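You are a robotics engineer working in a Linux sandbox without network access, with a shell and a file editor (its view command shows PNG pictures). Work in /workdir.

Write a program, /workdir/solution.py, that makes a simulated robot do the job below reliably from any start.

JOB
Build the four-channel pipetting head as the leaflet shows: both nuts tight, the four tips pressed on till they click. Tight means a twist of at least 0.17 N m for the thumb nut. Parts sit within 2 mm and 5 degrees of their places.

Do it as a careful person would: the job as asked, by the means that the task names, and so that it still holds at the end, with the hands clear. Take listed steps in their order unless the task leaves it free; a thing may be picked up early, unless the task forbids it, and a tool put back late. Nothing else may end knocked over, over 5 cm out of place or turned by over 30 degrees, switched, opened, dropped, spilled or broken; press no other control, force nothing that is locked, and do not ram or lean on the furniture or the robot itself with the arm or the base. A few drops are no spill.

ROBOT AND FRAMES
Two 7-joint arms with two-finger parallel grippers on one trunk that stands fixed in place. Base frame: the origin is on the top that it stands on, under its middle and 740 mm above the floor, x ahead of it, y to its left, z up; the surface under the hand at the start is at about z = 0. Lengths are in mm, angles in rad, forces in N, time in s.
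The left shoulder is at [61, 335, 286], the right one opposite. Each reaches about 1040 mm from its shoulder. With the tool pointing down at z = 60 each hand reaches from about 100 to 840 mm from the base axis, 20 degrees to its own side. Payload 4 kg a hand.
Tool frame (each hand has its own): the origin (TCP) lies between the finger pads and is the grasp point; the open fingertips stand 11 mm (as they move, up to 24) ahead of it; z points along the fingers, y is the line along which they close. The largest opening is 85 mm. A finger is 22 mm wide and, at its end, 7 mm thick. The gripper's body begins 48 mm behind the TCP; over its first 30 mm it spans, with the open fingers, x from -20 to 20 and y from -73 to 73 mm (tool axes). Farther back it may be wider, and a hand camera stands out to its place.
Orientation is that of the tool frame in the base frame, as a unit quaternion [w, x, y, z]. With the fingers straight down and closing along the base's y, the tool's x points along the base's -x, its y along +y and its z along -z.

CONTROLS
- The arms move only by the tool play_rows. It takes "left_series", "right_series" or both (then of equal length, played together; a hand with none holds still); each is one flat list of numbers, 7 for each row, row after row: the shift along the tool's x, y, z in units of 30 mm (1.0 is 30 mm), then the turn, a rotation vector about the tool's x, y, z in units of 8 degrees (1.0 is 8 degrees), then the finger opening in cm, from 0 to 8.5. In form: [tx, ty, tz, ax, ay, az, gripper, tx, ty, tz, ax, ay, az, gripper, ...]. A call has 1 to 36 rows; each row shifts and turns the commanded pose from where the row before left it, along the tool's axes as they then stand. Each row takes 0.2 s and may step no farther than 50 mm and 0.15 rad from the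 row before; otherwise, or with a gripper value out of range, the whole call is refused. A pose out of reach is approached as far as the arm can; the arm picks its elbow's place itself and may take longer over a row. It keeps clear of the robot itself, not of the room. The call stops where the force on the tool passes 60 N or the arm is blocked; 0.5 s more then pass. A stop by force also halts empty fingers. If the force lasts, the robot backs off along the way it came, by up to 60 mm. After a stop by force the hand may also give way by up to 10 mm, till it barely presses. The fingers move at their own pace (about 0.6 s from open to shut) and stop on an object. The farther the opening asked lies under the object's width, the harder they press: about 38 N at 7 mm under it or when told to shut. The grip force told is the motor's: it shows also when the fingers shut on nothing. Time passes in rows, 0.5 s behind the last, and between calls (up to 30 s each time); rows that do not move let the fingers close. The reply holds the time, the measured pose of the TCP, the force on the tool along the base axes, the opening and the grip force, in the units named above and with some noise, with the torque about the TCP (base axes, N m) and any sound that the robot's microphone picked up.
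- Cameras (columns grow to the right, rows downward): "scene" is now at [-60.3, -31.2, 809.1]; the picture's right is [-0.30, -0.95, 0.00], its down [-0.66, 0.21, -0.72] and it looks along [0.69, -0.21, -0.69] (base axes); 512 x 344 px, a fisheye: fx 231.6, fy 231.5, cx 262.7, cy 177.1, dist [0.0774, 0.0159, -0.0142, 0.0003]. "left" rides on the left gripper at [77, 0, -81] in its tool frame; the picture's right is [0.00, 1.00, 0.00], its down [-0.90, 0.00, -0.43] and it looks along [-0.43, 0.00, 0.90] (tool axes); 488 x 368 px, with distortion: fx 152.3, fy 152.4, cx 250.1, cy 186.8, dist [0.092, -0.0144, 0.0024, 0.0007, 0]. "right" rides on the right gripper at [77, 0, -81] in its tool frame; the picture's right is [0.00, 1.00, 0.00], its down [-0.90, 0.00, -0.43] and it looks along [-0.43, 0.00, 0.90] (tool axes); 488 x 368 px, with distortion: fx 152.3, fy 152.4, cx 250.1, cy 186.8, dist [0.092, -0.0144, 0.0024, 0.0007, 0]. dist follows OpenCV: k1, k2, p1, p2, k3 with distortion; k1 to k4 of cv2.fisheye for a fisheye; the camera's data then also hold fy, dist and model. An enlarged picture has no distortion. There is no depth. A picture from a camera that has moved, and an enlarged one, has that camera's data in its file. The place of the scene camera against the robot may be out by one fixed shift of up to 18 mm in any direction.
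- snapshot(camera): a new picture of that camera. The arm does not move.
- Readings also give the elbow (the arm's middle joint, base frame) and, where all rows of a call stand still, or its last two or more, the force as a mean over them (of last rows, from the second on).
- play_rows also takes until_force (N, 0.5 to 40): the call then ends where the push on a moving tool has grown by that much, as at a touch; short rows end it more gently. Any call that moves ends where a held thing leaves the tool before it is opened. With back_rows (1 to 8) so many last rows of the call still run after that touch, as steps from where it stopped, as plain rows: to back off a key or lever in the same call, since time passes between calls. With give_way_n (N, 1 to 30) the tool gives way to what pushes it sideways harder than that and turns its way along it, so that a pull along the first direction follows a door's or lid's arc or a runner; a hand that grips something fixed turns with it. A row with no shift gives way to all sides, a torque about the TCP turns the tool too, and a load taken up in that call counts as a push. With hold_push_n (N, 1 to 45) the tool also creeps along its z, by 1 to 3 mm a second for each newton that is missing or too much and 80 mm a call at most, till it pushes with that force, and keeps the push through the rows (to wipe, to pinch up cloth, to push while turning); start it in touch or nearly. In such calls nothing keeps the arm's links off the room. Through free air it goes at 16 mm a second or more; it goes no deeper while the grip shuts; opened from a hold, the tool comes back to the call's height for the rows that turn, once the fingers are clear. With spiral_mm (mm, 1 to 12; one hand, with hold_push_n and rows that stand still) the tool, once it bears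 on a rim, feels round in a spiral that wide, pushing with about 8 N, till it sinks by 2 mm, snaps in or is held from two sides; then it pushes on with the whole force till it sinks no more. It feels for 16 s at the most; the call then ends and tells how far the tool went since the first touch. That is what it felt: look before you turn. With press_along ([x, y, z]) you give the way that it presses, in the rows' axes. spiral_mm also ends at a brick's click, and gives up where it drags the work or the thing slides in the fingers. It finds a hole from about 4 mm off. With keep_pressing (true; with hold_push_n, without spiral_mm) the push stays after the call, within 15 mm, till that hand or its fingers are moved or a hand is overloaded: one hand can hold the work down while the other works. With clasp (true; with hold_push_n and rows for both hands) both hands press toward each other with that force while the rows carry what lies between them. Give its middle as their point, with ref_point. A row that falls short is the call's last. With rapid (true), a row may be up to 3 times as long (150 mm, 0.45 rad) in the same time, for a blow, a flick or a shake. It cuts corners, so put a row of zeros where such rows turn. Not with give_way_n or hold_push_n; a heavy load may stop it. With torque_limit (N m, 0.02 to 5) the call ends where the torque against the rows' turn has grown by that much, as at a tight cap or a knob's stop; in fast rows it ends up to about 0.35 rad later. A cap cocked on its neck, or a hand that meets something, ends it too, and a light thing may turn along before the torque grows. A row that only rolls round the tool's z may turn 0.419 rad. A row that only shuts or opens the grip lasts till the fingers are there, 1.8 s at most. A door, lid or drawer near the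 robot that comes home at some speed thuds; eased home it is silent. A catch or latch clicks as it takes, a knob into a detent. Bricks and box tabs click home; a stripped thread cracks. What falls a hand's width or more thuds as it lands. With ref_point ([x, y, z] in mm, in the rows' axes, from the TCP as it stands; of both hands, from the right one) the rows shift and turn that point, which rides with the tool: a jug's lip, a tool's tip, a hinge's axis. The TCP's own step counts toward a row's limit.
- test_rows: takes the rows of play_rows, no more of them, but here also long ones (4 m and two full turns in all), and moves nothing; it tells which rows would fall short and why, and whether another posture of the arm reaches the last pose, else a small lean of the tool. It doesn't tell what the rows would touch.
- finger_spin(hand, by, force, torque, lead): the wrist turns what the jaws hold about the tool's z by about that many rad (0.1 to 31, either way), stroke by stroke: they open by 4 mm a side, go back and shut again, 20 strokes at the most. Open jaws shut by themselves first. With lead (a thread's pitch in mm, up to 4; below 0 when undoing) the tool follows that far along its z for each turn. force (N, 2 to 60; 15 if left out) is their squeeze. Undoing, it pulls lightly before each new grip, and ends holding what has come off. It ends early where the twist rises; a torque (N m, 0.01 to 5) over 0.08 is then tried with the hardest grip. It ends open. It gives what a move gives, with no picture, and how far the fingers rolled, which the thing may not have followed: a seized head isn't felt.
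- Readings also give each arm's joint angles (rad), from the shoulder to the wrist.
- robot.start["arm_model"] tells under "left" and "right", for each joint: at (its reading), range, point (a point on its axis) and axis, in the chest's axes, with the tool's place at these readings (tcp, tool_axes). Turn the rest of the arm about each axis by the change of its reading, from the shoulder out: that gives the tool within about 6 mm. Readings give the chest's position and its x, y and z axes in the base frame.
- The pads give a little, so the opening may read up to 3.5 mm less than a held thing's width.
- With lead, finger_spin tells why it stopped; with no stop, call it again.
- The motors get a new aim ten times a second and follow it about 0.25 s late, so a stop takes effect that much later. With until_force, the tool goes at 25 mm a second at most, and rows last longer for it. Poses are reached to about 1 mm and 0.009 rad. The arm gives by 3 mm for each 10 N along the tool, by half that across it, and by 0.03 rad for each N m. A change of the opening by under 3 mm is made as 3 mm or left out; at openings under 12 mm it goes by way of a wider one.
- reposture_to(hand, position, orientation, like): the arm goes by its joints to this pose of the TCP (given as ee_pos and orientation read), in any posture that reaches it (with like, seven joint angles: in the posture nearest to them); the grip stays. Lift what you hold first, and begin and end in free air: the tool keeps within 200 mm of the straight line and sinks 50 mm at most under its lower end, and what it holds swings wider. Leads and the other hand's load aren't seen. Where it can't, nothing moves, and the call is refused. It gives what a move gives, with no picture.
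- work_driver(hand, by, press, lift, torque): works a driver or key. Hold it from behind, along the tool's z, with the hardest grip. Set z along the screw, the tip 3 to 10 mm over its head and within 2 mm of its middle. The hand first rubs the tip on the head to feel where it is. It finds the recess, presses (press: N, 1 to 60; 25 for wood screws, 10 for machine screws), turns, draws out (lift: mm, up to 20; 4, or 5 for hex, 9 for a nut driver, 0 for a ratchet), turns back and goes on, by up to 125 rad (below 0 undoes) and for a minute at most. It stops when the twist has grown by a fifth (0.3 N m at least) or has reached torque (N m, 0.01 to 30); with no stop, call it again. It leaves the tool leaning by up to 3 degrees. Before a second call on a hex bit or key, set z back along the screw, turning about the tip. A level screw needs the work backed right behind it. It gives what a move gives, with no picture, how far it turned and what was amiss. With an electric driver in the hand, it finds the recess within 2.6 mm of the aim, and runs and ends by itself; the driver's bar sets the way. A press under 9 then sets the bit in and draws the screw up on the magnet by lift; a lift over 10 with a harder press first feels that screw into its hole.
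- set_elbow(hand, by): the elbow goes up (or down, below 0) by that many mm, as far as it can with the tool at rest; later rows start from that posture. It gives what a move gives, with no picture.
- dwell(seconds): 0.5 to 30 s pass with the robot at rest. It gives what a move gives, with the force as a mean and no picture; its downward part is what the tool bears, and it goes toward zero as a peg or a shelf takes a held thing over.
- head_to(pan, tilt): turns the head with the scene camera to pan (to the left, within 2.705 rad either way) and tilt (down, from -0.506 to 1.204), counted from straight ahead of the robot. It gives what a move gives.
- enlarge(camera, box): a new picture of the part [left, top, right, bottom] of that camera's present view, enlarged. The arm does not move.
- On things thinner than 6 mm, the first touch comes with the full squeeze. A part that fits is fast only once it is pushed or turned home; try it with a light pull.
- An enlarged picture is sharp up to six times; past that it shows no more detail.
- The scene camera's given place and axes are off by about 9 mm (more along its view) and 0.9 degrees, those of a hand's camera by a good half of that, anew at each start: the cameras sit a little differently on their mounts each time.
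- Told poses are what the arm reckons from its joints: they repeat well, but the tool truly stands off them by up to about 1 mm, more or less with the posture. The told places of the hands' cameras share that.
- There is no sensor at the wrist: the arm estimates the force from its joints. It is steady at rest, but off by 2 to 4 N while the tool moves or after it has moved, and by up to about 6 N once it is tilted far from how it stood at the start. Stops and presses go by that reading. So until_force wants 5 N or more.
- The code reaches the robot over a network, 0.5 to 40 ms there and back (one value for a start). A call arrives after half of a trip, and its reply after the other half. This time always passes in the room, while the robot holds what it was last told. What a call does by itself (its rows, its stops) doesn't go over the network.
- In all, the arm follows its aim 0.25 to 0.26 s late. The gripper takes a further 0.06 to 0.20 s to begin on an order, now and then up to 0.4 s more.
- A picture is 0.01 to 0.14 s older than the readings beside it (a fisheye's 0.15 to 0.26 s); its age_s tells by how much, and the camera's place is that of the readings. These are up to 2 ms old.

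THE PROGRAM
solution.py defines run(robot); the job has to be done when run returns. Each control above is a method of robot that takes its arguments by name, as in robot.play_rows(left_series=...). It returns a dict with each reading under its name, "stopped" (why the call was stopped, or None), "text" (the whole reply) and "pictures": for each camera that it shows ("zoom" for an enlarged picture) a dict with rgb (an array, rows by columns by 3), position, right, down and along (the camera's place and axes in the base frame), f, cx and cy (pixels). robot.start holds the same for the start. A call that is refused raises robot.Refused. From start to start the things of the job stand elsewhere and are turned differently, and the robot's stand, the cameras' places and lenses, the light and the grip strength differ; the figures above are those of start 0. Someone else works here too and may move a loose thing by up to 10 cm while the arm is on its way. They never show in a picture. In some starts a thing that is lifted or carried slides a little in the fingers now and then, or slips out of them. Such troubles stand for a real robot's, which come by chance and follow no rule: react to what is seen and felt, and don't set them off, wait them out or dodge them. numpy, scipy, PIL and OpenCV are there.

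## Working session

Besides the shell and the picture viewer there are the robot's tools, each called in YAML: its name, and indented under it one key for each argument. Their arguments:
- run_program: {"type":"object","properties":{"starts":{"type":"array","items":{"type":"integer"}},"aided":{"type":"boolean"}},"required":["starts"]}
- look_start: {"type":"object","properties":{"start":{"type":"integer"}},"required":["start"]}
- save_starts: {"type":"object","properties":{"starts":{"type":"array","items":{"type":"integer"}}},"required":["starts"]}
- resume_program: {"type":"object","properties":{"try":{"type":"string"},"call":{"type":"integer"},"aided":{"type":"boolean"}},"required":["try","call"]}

Start 0 reads:
clock: 0.0
left_ee_pos: [439.1, 136.0, 338.3]
left_orientation: [-0.001, -0.001, 1.0, 0.0]
left_ft_force: [0.0, 0.0, 0.0]
left_torque: [0.0, 0.0, 0.0]
left_opening: 85.2
left_finger_force: 0.0
left_joint angles: [0.098, 0.321, -0.529, 1.417, 0.161, 1.447, 2.517]
left_elbow: [190.1, 324.0, 685.9]
right_ee_pos: [492.6, -230.6, 305.1]
right_orientation: [0.001, -0.001, 1.0, 0.001]
right_ft_force: [0.0, 0.0, 0.0]
right_torque: [0.0, 0.0, 0.0]
right_opening: 85.2
right_finger_force: 0.1
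right_joint angles: [-0.396, 0.503, -1.002, 1.44, 0.422, 1.424, 2.534]
right_elbow: [240.0, -414.0, 657.2]
chest position: [-0.0, 0.0, 285.7]
chest axes: [[1.0, 0.0004, 0.0], [-0.0004, 1.0, 0.0], [0.0, 0.0, 1.0]]
head pan, tilt: [-0.304, 0.766]
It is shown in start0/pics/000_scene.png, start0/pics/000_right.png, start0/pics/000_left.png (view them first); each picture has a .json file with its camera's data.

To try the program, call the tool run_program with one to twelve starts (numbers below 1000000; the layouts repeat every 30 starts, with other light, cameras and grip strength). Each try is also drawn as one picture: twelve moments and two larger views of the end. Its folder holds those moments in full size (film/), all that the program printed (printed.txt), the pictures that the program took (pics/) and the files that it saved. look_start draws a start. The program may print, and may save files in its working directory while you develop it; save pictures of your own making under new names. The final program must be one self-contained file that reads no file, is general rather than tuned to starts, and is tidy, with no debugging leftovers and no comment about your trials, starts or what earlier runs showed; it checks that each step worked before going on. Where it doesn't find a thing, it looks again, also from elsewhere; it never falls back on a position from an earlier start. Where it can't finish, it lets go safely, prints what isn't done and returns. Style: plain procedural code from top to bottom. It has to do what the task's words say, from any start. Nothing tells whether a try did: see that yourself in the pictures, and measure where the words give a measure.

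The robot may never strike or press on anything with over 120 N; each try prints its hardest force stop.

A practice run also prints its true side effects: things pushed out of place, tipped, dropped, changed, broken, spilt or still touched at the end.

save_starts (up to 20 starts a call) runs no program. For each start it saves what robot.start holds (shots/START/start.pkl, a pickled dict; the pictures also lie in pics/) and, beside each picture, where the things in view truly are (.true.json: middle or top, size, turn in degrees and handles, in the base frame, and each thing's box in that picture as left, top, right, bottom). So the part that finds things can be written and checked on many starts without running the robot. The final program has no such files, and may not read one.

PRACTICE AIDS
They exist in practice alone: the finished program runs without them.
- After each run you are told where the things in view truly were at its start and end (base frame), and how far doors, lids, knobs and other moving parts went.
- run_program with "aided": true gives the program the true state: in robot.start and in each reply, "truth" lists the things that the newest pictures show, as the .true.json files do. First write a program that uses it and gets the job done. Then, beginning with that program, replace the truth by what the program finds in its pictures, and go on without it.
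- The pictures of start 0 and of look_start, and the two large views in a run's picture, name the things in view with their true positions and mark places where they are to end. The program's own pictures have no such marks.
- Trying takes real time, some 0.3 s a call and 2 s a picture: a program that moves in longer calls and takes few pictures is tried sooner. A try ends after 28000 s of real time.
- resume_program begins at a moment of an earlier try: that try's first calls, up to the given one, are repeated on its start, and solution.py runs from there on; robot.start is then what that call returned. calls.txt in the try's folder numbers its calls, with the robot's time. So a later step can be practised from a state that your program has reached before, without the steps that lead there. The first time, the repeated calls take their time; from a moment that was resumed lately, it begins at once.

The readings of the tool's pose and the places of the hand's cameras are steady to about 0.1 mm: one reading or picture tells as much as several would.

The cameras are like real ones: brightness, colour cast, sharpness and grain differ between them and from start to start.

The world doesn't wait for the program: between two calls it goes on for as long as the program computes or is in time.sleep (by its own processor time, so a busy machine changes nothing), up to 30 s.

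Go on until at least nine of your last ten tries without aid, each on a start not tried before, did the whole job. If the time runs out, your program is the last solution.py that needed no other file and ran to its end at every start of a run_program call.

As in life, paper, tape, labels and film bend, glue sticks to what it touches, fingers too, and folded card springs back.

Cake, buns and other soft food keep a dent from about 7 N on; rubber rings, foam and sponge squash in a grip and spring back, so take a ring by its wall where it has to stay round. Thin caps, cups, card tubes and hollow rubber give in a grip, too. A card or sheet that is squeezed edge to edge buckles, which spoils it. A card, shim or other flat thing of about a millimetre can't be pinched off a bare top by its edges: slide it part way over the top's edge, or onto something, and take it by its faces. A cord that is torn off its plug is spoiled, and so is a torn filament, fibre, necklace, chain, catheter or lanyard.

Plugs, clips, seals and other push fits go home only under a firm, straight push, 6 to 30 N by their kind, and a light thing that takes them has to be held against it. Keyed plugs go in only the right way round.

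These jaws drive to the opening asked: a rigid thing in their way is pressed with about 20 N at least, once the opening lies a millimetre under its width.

```bash
cd /workdir; ls -laR . | head -50; cat start0/pics/*.json; nproc; free -g; python3 -V; pip list 2>/dev/null
```

```text
.:
total 16
drwxr-xr-x  4 agent agent 4096 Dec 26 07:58 .
drwxr-xr-x 22 root  root  4096 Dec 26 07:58 ..
drwxr-xr-x  2 agent agent 4096 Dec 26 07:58 pics
drwxr-xr-x  3 agent agent 4096 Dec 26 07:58 start0

./pics:
total 8
drwxr-xr-x 2 agent agent 4096 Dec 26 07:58 .
drwxr-xr-x 4 agent agent 4096 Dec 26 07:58 ..

./start0:
total 12
drwxr-xr-x 3 agent agent 4096 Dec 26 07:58 .
drwxr-xr-x 4 agent agent 4096 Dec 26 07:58 ..
drwxr-xr-x 2 agent agent 4096 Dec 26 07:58 pics

./start0/pics:
total 680
drwxr-xr-x 2 agent agent   4096 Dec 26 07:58 .
drwxr-xr-x 3 agent agent   4096 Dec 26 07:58 ..
-rw-r--r-- 1 agent agent    269 Jan  1  1970 000_left.json
-rw-r--r-- 1 agent agent 225267 Jan  1  1970 000_left.png
-rw-r--r-- 1 agent agent    270 Jan  1  1970 000_right.json
-rw-r--r-- 1 agent agent 235558 Jan  1  1970 000_right.png
-rw-r--r-- 1 agent agent    271 Jan  1  1970 000_scene.json
-rw-r--r-- 1 agent agent 210400 Jan  1  1970 000_scene.png
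{"position": [362.1, 137.1, 420.9], "right": [-0.0008, 1.0, 0.0006], "down": [0.9033, 0.0005, 0.4289], "along": [0.4289, 0.0009, -0.9033], "f": 152.3, "cx": 250.1, "cy": 186.8, "fy": 152.4, "dist": [0.092, -0.0144, 0.0024, 0.0007, 0], "model": "radial", "age_s": 0.085}{"position": [417.1, -231.1, 386.1], "right": [-0.0008, 1.0, 0.002], "down": [0.9017, -0.0002, 0.4324], "along": [0.4323, 0.0022, -0.9017], "f": 152.3, "cx": 250.1, "cy": 186.8, "fy": 152.4, "dist": [0.092, -0.0144, 0.0024, 0.0007, 0], "model": "radial", "age_s": 0.111}{"position": [-60.3, -31.2, 809.1], "right": [-0.2983, -0.9545, 0.0], "down": [-0.6618, 0.2068, -0.7206], "along": [0.6878, -0.215, -0.6933], "f": 231.6, "cx": 262.7, "cy": 177.1, "fy": 231.5, "dist": [0.0774, 0.0159, -0.0142, 0.0003], "model": "fisheye", "age_s": 0.236}2
               total        used        free      shared  buff/cache   available
Mem:               3           0           3           0           0           3
Swap:              0           0           0
Python 3.13.15
```

View /workdir/start0/pics/000_scene.png

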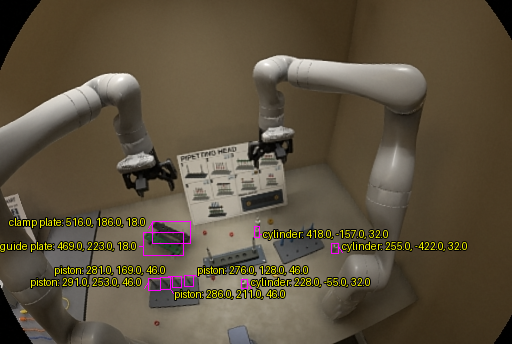

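View /workdir/start0/pics/000_right.png

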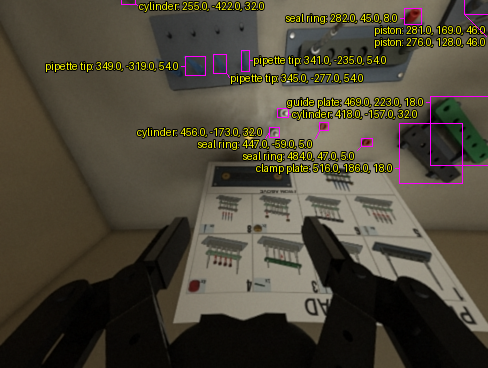

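View /workdir/start0/pics/000_left.png

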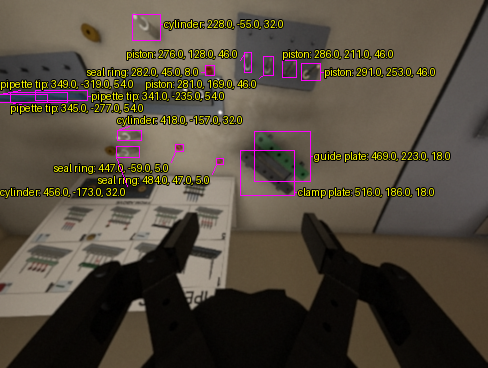

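save_starts:
  starts: [0,1,2,3,4,5,6,7,8,9,10,11,12,13,14,15,16,17,18,19]

```text
shots/0: start.pkl, pics/000_scene.true.json, pics/000_right.true.json, pics/000_left.true.json
shots/1: start.pkl, pics/000_scene.true.json, pics/000_right.true.json, pics/000_left.true.json
shots/2: start.pkl, pics/000_scene.true.json, pics/000_right.true.json, pics/000_left.true.json
shots/3: start.pkl, pics/000_scene.true.json, pics/000_right.true.json, pics/000_left.true.json
shots/4: start.pkl, pics/000_scene.true.json, pics/000_right.true.json, pics/000_left.true.json
shots/5: start.pkl, pics/000_scene.true.json, pics/000_right.true.json, pics/000_left.true.json
shots/6: start.pkl, pics/000_scene.true.json, pics/000_right.true.json, pics/000_left.true.json
shots/7: start.pkl, pics/000_scene.true.json, pics/000_right.true.json, pics/000_left.true.json
shots/8: start.pkl, pics/000_scene.true.json, pics/000_right.true.json, pics/000_left.true.json
shots/9: start.pkl, pics/000_scene.true.json, pics/000_right.true.json, pics/000_left.true.json
shots/10: start.pkl, pics/000_scene.true.json, pics/000_right.true.json, pics/000_left.true.json
shots/11: start.pkl, pics/000_scene.true.json, pics/000_right.true.json, pics/000_left.true.json
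shots/12: start.pkl, pics/000_scene.true.json, pics/000_right.true.json, pics/000_left.true.json
shots/13: start.pkl, pics/000_scene.true.json, pics/000_right.true.json, pics/000_left.true.json
shots/14: start.pkl, pics/000_scene.true.json, pics/000_right.true.json, pics/000_left.true.json
shots/15: start.pkl, pics/000_scene.true.json, pics/000_right.true.json, pics/000_left.true.json
shots/16: start.pkl, pics/000_scene.true.json, pics/000_right.true.json, pics/000_left.true.json
shots/17: start.pkl, pics/000_scene.true.json, pics/000_right.true.json, pics/000_left.true.json
shots/18: start.pkl, pics/000_scene.true.json, pics/000_right.true.json, pics/000_left.true.json
shots/19: start.pkl, pics/000_scene.true.json, pics/000_right.true.json, pics/000_left.true.json
```

```bash
cd /workdir; cat > solution.py <<'E'
import numpy as np, pickle
from PIL import Image
def run(robot):
    s=robot.start
    print({k:v for k,v in s.items() if k!='pictures'})
    r=robot.enlarge(camera='scene',box=[170,135,295,225])
    print(r['text'])
    r=robot.enlarge(camera='scene',box=[175,140,240,190])
    r=robot.enlarge(camera='scene',box=[225,135,290,185])
    r=robot.enlarge(camera='scene',box=[180,175,245,225])
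    r=robot.enlarge(camera='scene',box=[230,170,295,220])
    r=robot.enlarge(camera='scene',box=[190,210,280,280])
    r=robot.enlarge(camera='scene',box=[130,210,220,310])
    r=robot.enlarge(camera='scene',box=[260,210,350,280])
    r=robot.enlarge(camera='right',box=[170,155,470,330])
    print({k:(v if k!='rgb' else v.shape) for k,v in r['pictures']['zoom'].items()})
    print([m for m in dir(robot)])
E
```

```text
(no output)
```

run_program:
  starts: [0]
  aided: true

```text
start 0: the program ran to its end; ended at 0 s after 9 calls; force stops 0; side effects: none; picture: runs/002_start0/film.png
truly, at the start (base frame, mm): piston middle [291.0, 253.0, 46.0], turned 83.0 degrees; seal ring middle [282.0, 45.0, 8.0], turned -56.0 degrees; cylinder middle [255.0, -422.0, 32.0], turned -51.0 degrees; piston middle [286.0, 211.0, 46.0], turned 83.0 degrees; seal ring middle [447.0, -59.0, 5.0], turned 108.0 degrees; cylinder middle [418.0, -157.0, 32.0], turned -79.0 degrees; piston middle [281.0, 169.0, 46.0], turned 83.0 degrees; cylinder middle [228.0, -55.0, 32.0], turned -164.0 degrees; piston middle [276.0, 128.0, 46.0], turned 83.0 degrees; seal ring middle [484.0, 47.0, 5.0], turned -108.0 degrees; cylinder middle [456.0, -173.0, 32.0], turned -114.0 degrees; guide plate middle [469.0, 223.0, 18.0], turned -128.0 degrees; clamp plate middle [516.0, 186.0, 18.0], turned -128.0 degrees; pipette tip middle [341.0, -235.0, 54.0], turned 95.0 degrees; pipette tip middle [345.0, -277.0, 54.0], turned 95.0 degrees; pipette tip middle [349.0, -319.0, 54.0], turned 95.0 degrees
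truly, at the end (base frame, mm): piston middle [291.0, 253.0, 46.0], turned 83.0 degrees; seal ring middle [282.0, 45.0, 8.0], turned -56.0 degrees; cylinder middle [255.0, -422.0, 32.0], turned -51.0 degrees; piston middle [286.0, 211.0, 46.0], turned 83.0 degrees; seal ring middle [447.0, -59.0, 5.0], turned 108.0 degrees; cylinder middle [418.0, -157.0, 32.0], turned -79.0 degrees; piston middle [281.0, 169.0, 46.0], turned 83.0 degrees; cylinder middle [228.0, -55.0, 32.0], turned -164.0 degrees; piston middle [276.0, 128.0, 46.0], turned 83.0 degrees; seal ring middle [484.0, 47.0, 5.0], turned -108.0 degrees; cylinder middle [456.0, -173.0, 32.0], turned -114.0 degrees; guide plate middle [469.0, 223.0, 18.0], turned -128.0 degrees; clamp plate middle [516.0, 186.0, 18.0], turned -128.0 degrees; pipette tip middle [341.0, -235.0, 54.0], turned 95.0 degrees; pipette tip middle [345.0, -277.0, 54.0], turned 95.0 degrees; pipette tip middle [349.0, -319.0, 54.0], turned 95.0 degrees
_top_z': [12.0, 96.0]}, {'name': 'pipette tip', 'centre': [349.0, -319.0, 54.0], 'size': [13.0, 12.0, 84.0], 'yaw': 95.0, 'tilt': 0, 'foot_top_z': [12.0, 96.0]}], 'arm_model': {'left': {'at': [0.09791, 0.32184, -0.52814, 1.41651, 0.16109, 1.44723, 2.51729], 'range': [[-3.05433, 3.05433], [-2.19911, 2.19911], [-3.05433, 3.05433], [0.03491, 2.53073], [-3.05433, 3.05433], [-2.04204, 2.04204], [-3.05433, 3.05433]], 'point': [[60.0, 330.0, -128.3], [60.5, 335.3, 0.0], [127.4, 335.2, 199.6], [190.1, 323.5, 400.2], [354.4, 197.5, 375.3], [439.6, 136.0, 362.2], [439.3, 135.9, 194.7]], 'axis': [[0.0, 0.0, -1.0], [0.0978, 0.9952, 0.0], [0.3148, -0.0309, 0.9486], [0.5602, 0.8129, -0.1594], [0.8055, -0.5795, -0.1243], [0.584, 0.8118, -0.0003], [-0.0009, 0.0004, -1.0]], 'slides': [False, False, False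, False, False, False, False], 'tcp': [439.2, 136.0, 52.7], 'tool_axes': [[-1.0, -0.0006, 0.0009], [-0.0006, 1.0, 0.0004], [-0.0009, 0.0004, -1.0]]}, 'right': {'at': [-0.39619, 0.50318, -1.0013, 1.43937, 0.42307, 1.42436, 2.53422], 'range': [[-3.05433, 3.05433], [-2.19911, 2.19911], [-3.05433, 3.05433], [0.03491, 2.53073], [-3.05433, 3.05433], [-2.04204, 2.04204], [-3.05433, 3.05433]], 'point': [[60.0, -330.0, -128.3], [57.9, -335.0, 0.0], [149.1, -380.0, 184.3], [239.6, -414.1, 371.2], [406.0, -291.4, 344.0], [491.9, -231.4, 328.9], [492.2, -231.0, 161.4]], 'axis': [[0.0, 0.0, 1.0], [0.3859, 0.9225, 0.0], [-0.4449, 0.1861, -0.8761], [-0.4726, 0.7822, 0.4061], [-0.8125, -0.5652, 0.143], [-0.5711, 0.8209, -0.0003], [-0.0025, -0.0014, 1.0]], 'slides': [False, False, False, False, False, False, False], 'tcp': [492.6, -230.8, 19.4], 'tool_axes': [[-1.0, -0.0005, -0.0025], [-0.0005, 1.0, 0.0014], [0.0025, 0.0014, -1.0]]}}}
3.92 times; it has an f, cx and cy of its own
{'position': array([ 417. , -231.3,  386. ]), 'right': array([-2.0e-04,  1.0e+00,  1.8e-03]), 'down': array([ 9.018e-01, -6.000e-04,  4.321e-01]), 'along': array([ 0.4321,  0.0017, -0.9018]), 'f': 270.2, 'cx': 138.6, 'cy': 96.3, 'age_s': 0.102, 'rgb': (372, 488, 3)}
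['Refused', '__class__', '__delattr__', '__dict__', '__dir__', '__doc__', '__eq__', '__firstlineno__', '__format__', '__ge__', '__getattr__', '__getattribute__', '__getstate__', '__gt__', '__hash__', '__init__', '__init_subclass__', '__le__', '__lt__', '__module__', '__ne__', '__new__', '__reduce__', '__reduce_ex__', '__repr__', '__setattr__', '__sizeof__', '__static_attributes__', '__str__', '__subclasshook__', '__weakref__', '_answer', '_n', 'start']
```

```bash
cd /workdir; ls -R runs | head -60; cat runs/002_start0/printed.txt | head -c 5000; cat runs/002_start0/calls.txt; cat shots/0/pics/000_scene.true.json
```

```text
runs:
002_start0

runs/002_start0:
calls.txt
film
film.png
pics
printed.txt
solution.py

runs/002_start0/film:
00_0s.png
01_0s.png
02_0s.png
03_0s.png
04_0s.png
05_0s.png
06_0s.png
07_0s.png
08_0s.png
09_0s.png
10_0s.png
11_0s.png

runs/002_start0/pics:
000_left.json
000_left.png
000_right.json
000_right.png
000_scene.json
000_scene.png
001_zoom.json
001_zoom.png
002_zoom.json
002_zoom.png
003_zoom.json
003_zoom.png
004_zoom.json
004_zoom.png
005_zoom.json
005_zoom.png
006_zoom.json
006_zoom.png
007_zoom.json
007_zoom.png
008_zoom.json
008_zoom.png
009_zoom.json
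009_zoom.png
{'stopped': None, 'text': 'clock: 0.0\nleft_ee_pos: [439.1, 136.0, 338.3]\nleft_orientation: [-0.001, -0.001, 1.0, 0.0]\nleft_ft_force: [0.0, 0.0, 0.0]\nleft_torque: [0.0, 0.0, 0.0]\nleft_opening: 85.2\nleft_finger_force: 0.0\nleft_joint angles: [0.098, 0.321, -0.529, 1.417, 0.161, 1.447, 2.517]\nleft_elbow: [190.1, 324.0, 685.9]\nright_ee_pos: [492.6, -230.6, 305.1]\nright_orientation: [0.001, -0.001, 1.0, 0.001]\nright_ft_force: [0.0, 0.0, 0.0]\nright_torque: [0.0, 0.0, 0.0]\nright_opening: 85.2\nright_finger_force: 0.1\nright_joint angles: [-0.396, 0.503, -1.002, 1.44, 0.422, 1.424, 2.534]\nright_elbow: [240.0, -414.0, 657.2]\nchest position: [-0.0, 0.0, 285.7]\nchest axes: [[1.0, 0.0004, 0.0], [-0.0004, 1.0, 0.0], [0.0, 0.0, 1.0]]\nhead pan, tilt: [-0.304, 0.766]', 'clock': 0.0, 'left_ee_pos': [439.1, 136.0, 338.3], 'left_orientation': [-0.001, -0.001, 1.0, 0.0], 'left_ft_force': [0.0, 0.0, 0.0], 'left_torque': [0.0, 0.0, 0.0], 'left_opening': 85.2, 'left_finger_force': 0.0, 'left_joint angles': [0.098, 0.321, -0.529, 1.417, 0.161, 1.447, 2.517], 'left_elbow': [190.1, 324.0, 685.9], 'right_ee_pos': [492.6, -230.6, 305.1], 'right_orientation': [0.001, -0.001, 1.0, 0.001], 'right_ft_force': [0.0, 0.0, 0.0], 'right_torque': [0.0, 0.0, 0.0], 'right_opening': 85.2, 'right_finger_force': 0.1, 'right_joint angles': [-0.396, 0.503, -1.002, 1.44, 0.422, 1.424, 2.534], 'right_elbow': [240.0, -414.0, 657.2], 'chest position': [-0.0, 0.0, 285.7], 'chest axes': [[1.0, 0.0004, 0.0], [-0.0004, 1.0, 0.0], [0.0, 0.0, 1.0]], 'head pan, tilt': [-0.304, 0.766], 'truth': [{'name': 'piston', 'centre': [291.0, 253.0, 46.0], 'size': [14.0, 14.0, 83.0], 'yaw': 83.0, 'tilt': 0, 'foot_top_z': [4.0, 87.0]}, {'name': 'seal ring', 'centre': [282.0, 45.0, 8.0], 'size': [16.0, 15.0, 9.0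], 'yaw': -56.0, 'tilt': 36, 'foot_top_z': [-2.0, 18.0]}, {'name': 'cylinder', 'centre': [255.0, -422.0, 32.0], 'size': [16.0, 16.0, 63.0], 'yaw': -51.0, 'tilt': 0, 'foot_top_z': [0.0, 63.0]}, {'name': 'piston', 'centre': [286.0, 211.0, 46.0], 'size': [14.0, 14.0, 83.0], 'yaw': 83.0, 'tilt': 0, 'foot_top_z': [4.0, 87.0]}, {'name': 'seal ring', 'centre': [447.0, -59.0, 5.0], 'size': [16.0, 15.0, 9.0], 'yaw': 108.0, 'tilt': 0, 'foot_top_z': [0.0, 9.0]}, {'name': 'cylinder', 'centre': [418.0, -157.0, 32.0], 'size': [16.0, 16.0, 63.0], 'yaw': -79.0, 'tilt': 0, 'foot_top_z': [0.0, 63.0]}, {'name': 'piston', 'centre': [281.0, 169.0, 46.0], 'size': [14.0, 14.0, 83.0], 'yaw': 83.0, 'tilt': 0, 'foot_top_z': [4.0, 87.0]}, {'name': 'cylinder', 'centre': [228.0, -55.0, 32.0], 'size': [16.0, 16.0, 63.0], 'yaw': -164.0, 'tilt': 0, 'foot_top_z': [0.0, 63.0]}, {'name': 'piston', 'centre': [276.0, 128.0, 46.0], 'size': [14.0, 14.0, 83.0], 'yaw': 83.0, 'tilt': 0, 'foot_top_z': [4.0, 87.0]}, {'name': 'seal ring', 'centre': [484.0, 47.0, 5.0], 'size': [16.0, 15.0, 9.0], 'yaw': -108.0, 'tilt': 0, 'foot_top_z': [0.0, 9.0]}, {'name': 'cylinder', 'centre': [456.0, -173.0, 32.0], 'size': [16.0, 16.0, 63.0], 'yaw': -114.0, 'tilt': 0, 'foot_top_z': [0.0, 63.0]}, {'name': 'guide plate', 'centre': [469.0, 223.0, 18.0], 'size': [184.0, 30.0, 8.0], 'yaw': -128.0, 'tilt': 0, 'foot_top_z': [14.0, 22.0]}, {'name': 'clamp plate', 'centre': [516.0, 186.0, 18.0], 'size': [184.0, 30.0, 8.0], 'yaw': -128.0, 'tilt': 0, 'foot_top_z': [14.0, 22.0]}, {'name': 'pipette tip', 'centre': [341.0, -235.0, 54.0], 'size': [13.0, 12.0, 84.0], 'yaw': 95.0, 'tilt': 0, 'foot_top_z': [12.0, 96.0]}, {'name': 'pipette tip', 'centre': [345.0, -277.0, 54.0], 'size': [13.0, 12.0, 84.0], 'yaw': 95.0, 'tilt': 0, 'foot_top_z': [12.0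, 96.0]}, {'name': 'pipette tip', 'centre': [349.0, -319.0, 54.0], 'size': [13.0, 12.0, 84.0], 'yaw': 95.0, 'tilt': 0, 'foot_top_z': [12.0, 96.0]}], 'arm_model': {'left': {'at': [0.09791, 0.32184, -0.52814, 1.41651, 0.16109, 1.44723, 2.51729], 'range': [[-3.05433, 3.05433], [-2.19911, 2.19911], [-3.05433, 3.05433], [0.03491, 2.53073], [-3.05433, 3.05433], [-2.04204, 2.04204], [-3.05433, 3.05433]], 'point': [[60.0, 330.0, -128.3], [60.5, 335.3, 0.0], [127.4, 335.2, 199.6], [190.1, 323.5, 400.2], [354.4, 197.5, 375.3], [439.6, 136.0, 362.2], [439.3, 135.9, 194.7]], 'axis': [[0.0, 0.0, -1.0], [0.0978, 0.9952, 0.0], [0.3148, -0.0309, 0.9486], [0.5602, 0.8129, -0.1594], [0.8055, -0.5795, -0.1243], [0.584, 0.8118, -0.0003], [-0.0009, 0.0004, -1.0]], 'slides': [False, False, False, False, False, False, False], 'tcp': [439.2, 136.0, 52.7], 'tool_axes': [[-1.0, -0.0006, 0.0009], [-0.0006, 1.0, 0.0004], [-0.0009, 0.0004, -1.0]]}, 'right': {'at': [-0.39619, 0.50318, -1.0013, 1.43937, 0.42307, 1.42436, 2.53422], 'range': [[-3.05433, 3.05433], [-2.19911, 2.19911], [-3.05433, 3.05433], [0.03491, 2.53073], [-3.05433, 3.05433], [-2.04204, 2.04204], [-3.05433, 3.05433]], 'point': [[60.0, -330.0, -128.3], [57.9, -335.0, 0.0], [149.1, -380.0, 184.3], [239.6, -414.1, 371.2], [406.0, -291.4, 344.0], [491.9, -231.4, 328.9], [492.2, -231.0, 161.4]], 'axis': [[0.0, 0.0, 1.0], [0.3859, 0.9225, 0.0], [-0.4449, 0.11 0.0 s enlarge
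2 0.1 s enlarge
3 0.1 s enlarge
4 0.1 s enlarge
5 0.2 s enlarge
6 0.2 s enlarge
7 0.2 s enlarge
8 0.3 s enlarge
9 0.3 s enlarge
{"time_s": 0.0, "things": [{"name": "piston", "centre": [291.0, 253.0, 46.0], "size": [14.0, 14.0, 83.0], "yaw": 83.0, "tilt": 0, "foot_top_z": [4.0, 87.0], "box": [148, 278, 160, 290]}, {"name": "seal ring", "centre": [282.0, 45.0, 8.0], "size": [16.0, 15.0, 9.0], "yaw": -56.0, "tilt": 36, "foot_top_z": [-2.0, 18.0]}, {"name": "cylinder", "centre": [255.0, -422.0, 32.0], "size": [16.0, 16.0, 63.0], "yaw": -51.0, "tilt": 0, "foot_top_z": [0.0, 63.0], "box": [331, 243, 338, 253]}, {"name": "piston", "centre": [286.0, 211.0, 46.0], "size": [14.0, 14.0, 83.0], "yaw": 83.0, "tilt": 0, "foot_top_z": [4.0, 87.0], "box": [160, 277, 170, 289]}, {"name": "seal ring", "centre": [447.0, -59.0, 5.0], "size": [16.0, 15.0, 9.0], "yaw": 108.0, "tilt": 0, "foot_top_z": [0.0, 9.0]}, {"name": "cylinder", "centre": [418.0, -157.0, 32.0], "size": [16.0, 16.0, 63.0], "yaw": -79.0, "tilt": 0, "foot_top_z": [0.0, 63.0], "box": [254, 226, 259, 237]}, {"name": "piston", "centre": [281.0, 169.0, 46.0], "size": [14.0, 14.0, 83.0], "yaw": 83.0, "tilt": 0, "foot_top_z": [4.0, 87.0], "box": [172, 276, 181, 287]}, {"name": "cylinder", "centre": [228.0, -55.0, 32.0], "size": [16.0, 16.0, 63.0], "yaw": -164.0, "tilt": 0, "foot_top_z": [0.0, 63.0], "box": [241, 279, 247, 288]}, {"name": "piston", "centre": [276.0, 128.0, 46.0], "size": [14.0, 14.0, 83.0], "yaw": 83.0, "tilt": 0, "foot_top_z": [4.0, 87.0], "box": [184, 275, 193, 286]}, {"name": "seal ring", "centre": [484.0, 47.0, 5.0], "size": [16.0, 15.0, 9.0], "yaw": -108.0, "tilt": 0, "foot_top_z": [0.0, 9.0]}, {"name": "cylinder", "centre": [456.0, -173.0, 32.0], "size": [16.0, 16.0, 63.0], "yaw": -114.0, "tilt": 0, "foot_top_z":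 [0.0, 63.0]}, {"name": "guide plate", "centre": [469.0, 223.0, 18.0], "size": [184.0, 30.0, 8.0], "yaw": -128.0, "tilt": 0, "foot_top_z": [14.0, 22.0], "box": [143, 232, 183, 255]}, {"name": "clamp plate", "centre": [516.0, 186.0, 18.0], "size": [184.0, 30.0, 8.0], "yaw": -128.0, "tilt": 0, "foot_top_z": [14.0, 22.0], "box": [152, 221, 190, 243]}, {"name": "pipette tip", "centre": [341.0, -235.0, 54.0], "size": [13.0, 12.0, 84.0], "yaw": 95.0, "tilt": 0, "foot_top_z": [12.0, 96.0]}, {"name": "pipette tip", "centre": [345.0, -277.0, 54.0], "size": [13.0, 12.0, 84.0], "yaw": 95.0, "tilt": 0, "foot_top_z": [12.0, 96.0]}, {"name": "pipette tip", "centre": [349.0, -319.0, 54.0], "size": [13.0, 12.0, 84.0], "yaw": 95.0, "tilt": 0, "foot_top_z": [12.0, 96.0]}]}
```

View /workdir/runs/002_start0/film.png

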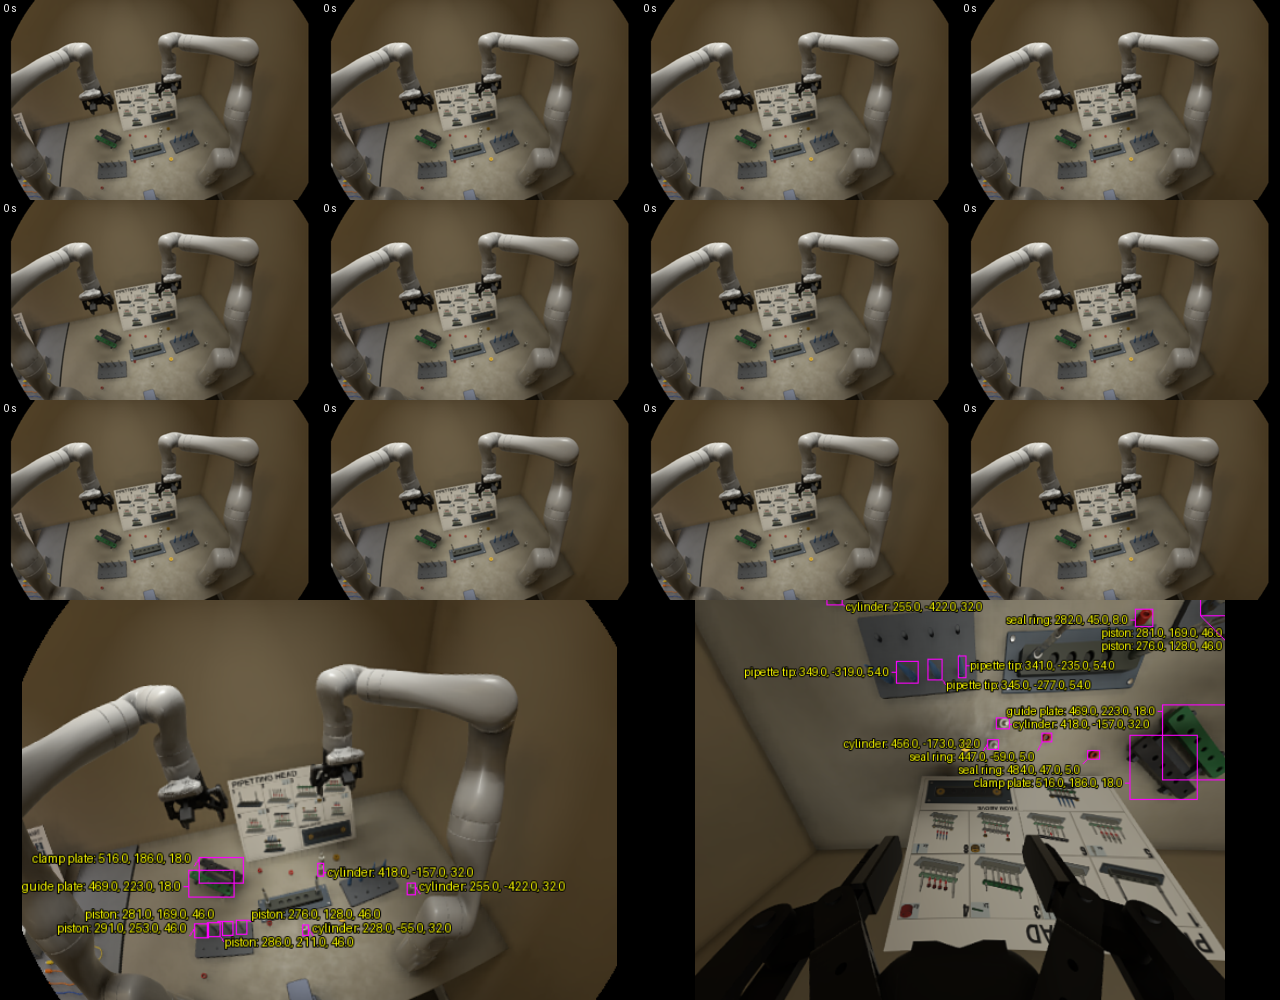

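```bash
cd /workdir; cat > mont.py <<'E'
import sys
from PIL import Image, ImageDraw
def mont(files,out,cols=3,scale=1.0):
    ims=[Image.open(f).convert('RGB') for f in files]
    ims=[i.resize((int(i.width*scale),int(i.height*scale)),Image.LANCZOS) for i in ims]
    w=max(i.width for i in ims);h=max(i.height for i in ims)
    rows=(len(ims)+cols-1)//cols
    M=Image.new('RGB',(w*cols,h*rows))
    for k,i in enumerate(ims):
        d=ImageDraw.Draw(i); d.text((3,3),files[k].split('/')[-1],fill=(255,255,0))
        M.paste(i,((k%cols)*w,(k//cols)*h))
    M.save(out)
if __name__=='__main__':
    mont(sys.argv[4:],sys.argv[1],int(sys.argv[2]),float(sys.argv[3]))
E
python3 mont.py /tmp/m.png 3 1.0 runs/002_start0/pics/00[1-9]_zoom.png; cat runs/002_start0/pics/00[12]_zoom.json; python3 -c "
import numpy,scipy,cv2,PIL;print(numpy.__version__,scipy.__version__,cv2.__version__,PIL.__version__)"; python3 -c "import torch"; python3 -c "import matplotlib"; python3 -c "import sklearn"; which gcc
```

```text
{"position": [-60.3, -31.2, 809.1], "right": [-0.2985, -0.9544, 0.0], "down": [-0.6617, 0.207, -0.7206], "along": [0.6878, -0.2151, -0.6933], "f": 908.2, "cx": 383.2, "cy": 243.5, "age_s": 0.233}{"position": [-60.4, -31.2, 809.1], "right": [-0.2986, -0.9544, 0.0], "down": [-0.6617, 0.2071, -0.7206], "along": [0.6877, -0.2152, -0.6933], "f": 1722.7, "cx": 681.3, "cy": 350.4, "age_s": 0.23}2.3.5 1.16.1 4.12.0 12.3.0Traceback (most recent call last):
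  File "<string>", line 1, in <module>
    import torch
ModuleNotFoundError: No module named 'torch'
Traceback (most recent call last):
  File "<string>", line 1, in <module>
    import matplotlib
ModuleNotFoundError: No module named 'matplotlib'
Traceback (most recent call last):
  File "<string>", line 1, in <module>
    import sklearn
ModuleNotFoundError: No module named 'sklearn'
which: no gcc in (/usr/local/sbin:/usr/local/bin:/usr/sbin:/usr/bin:/sbin:/bin)
```

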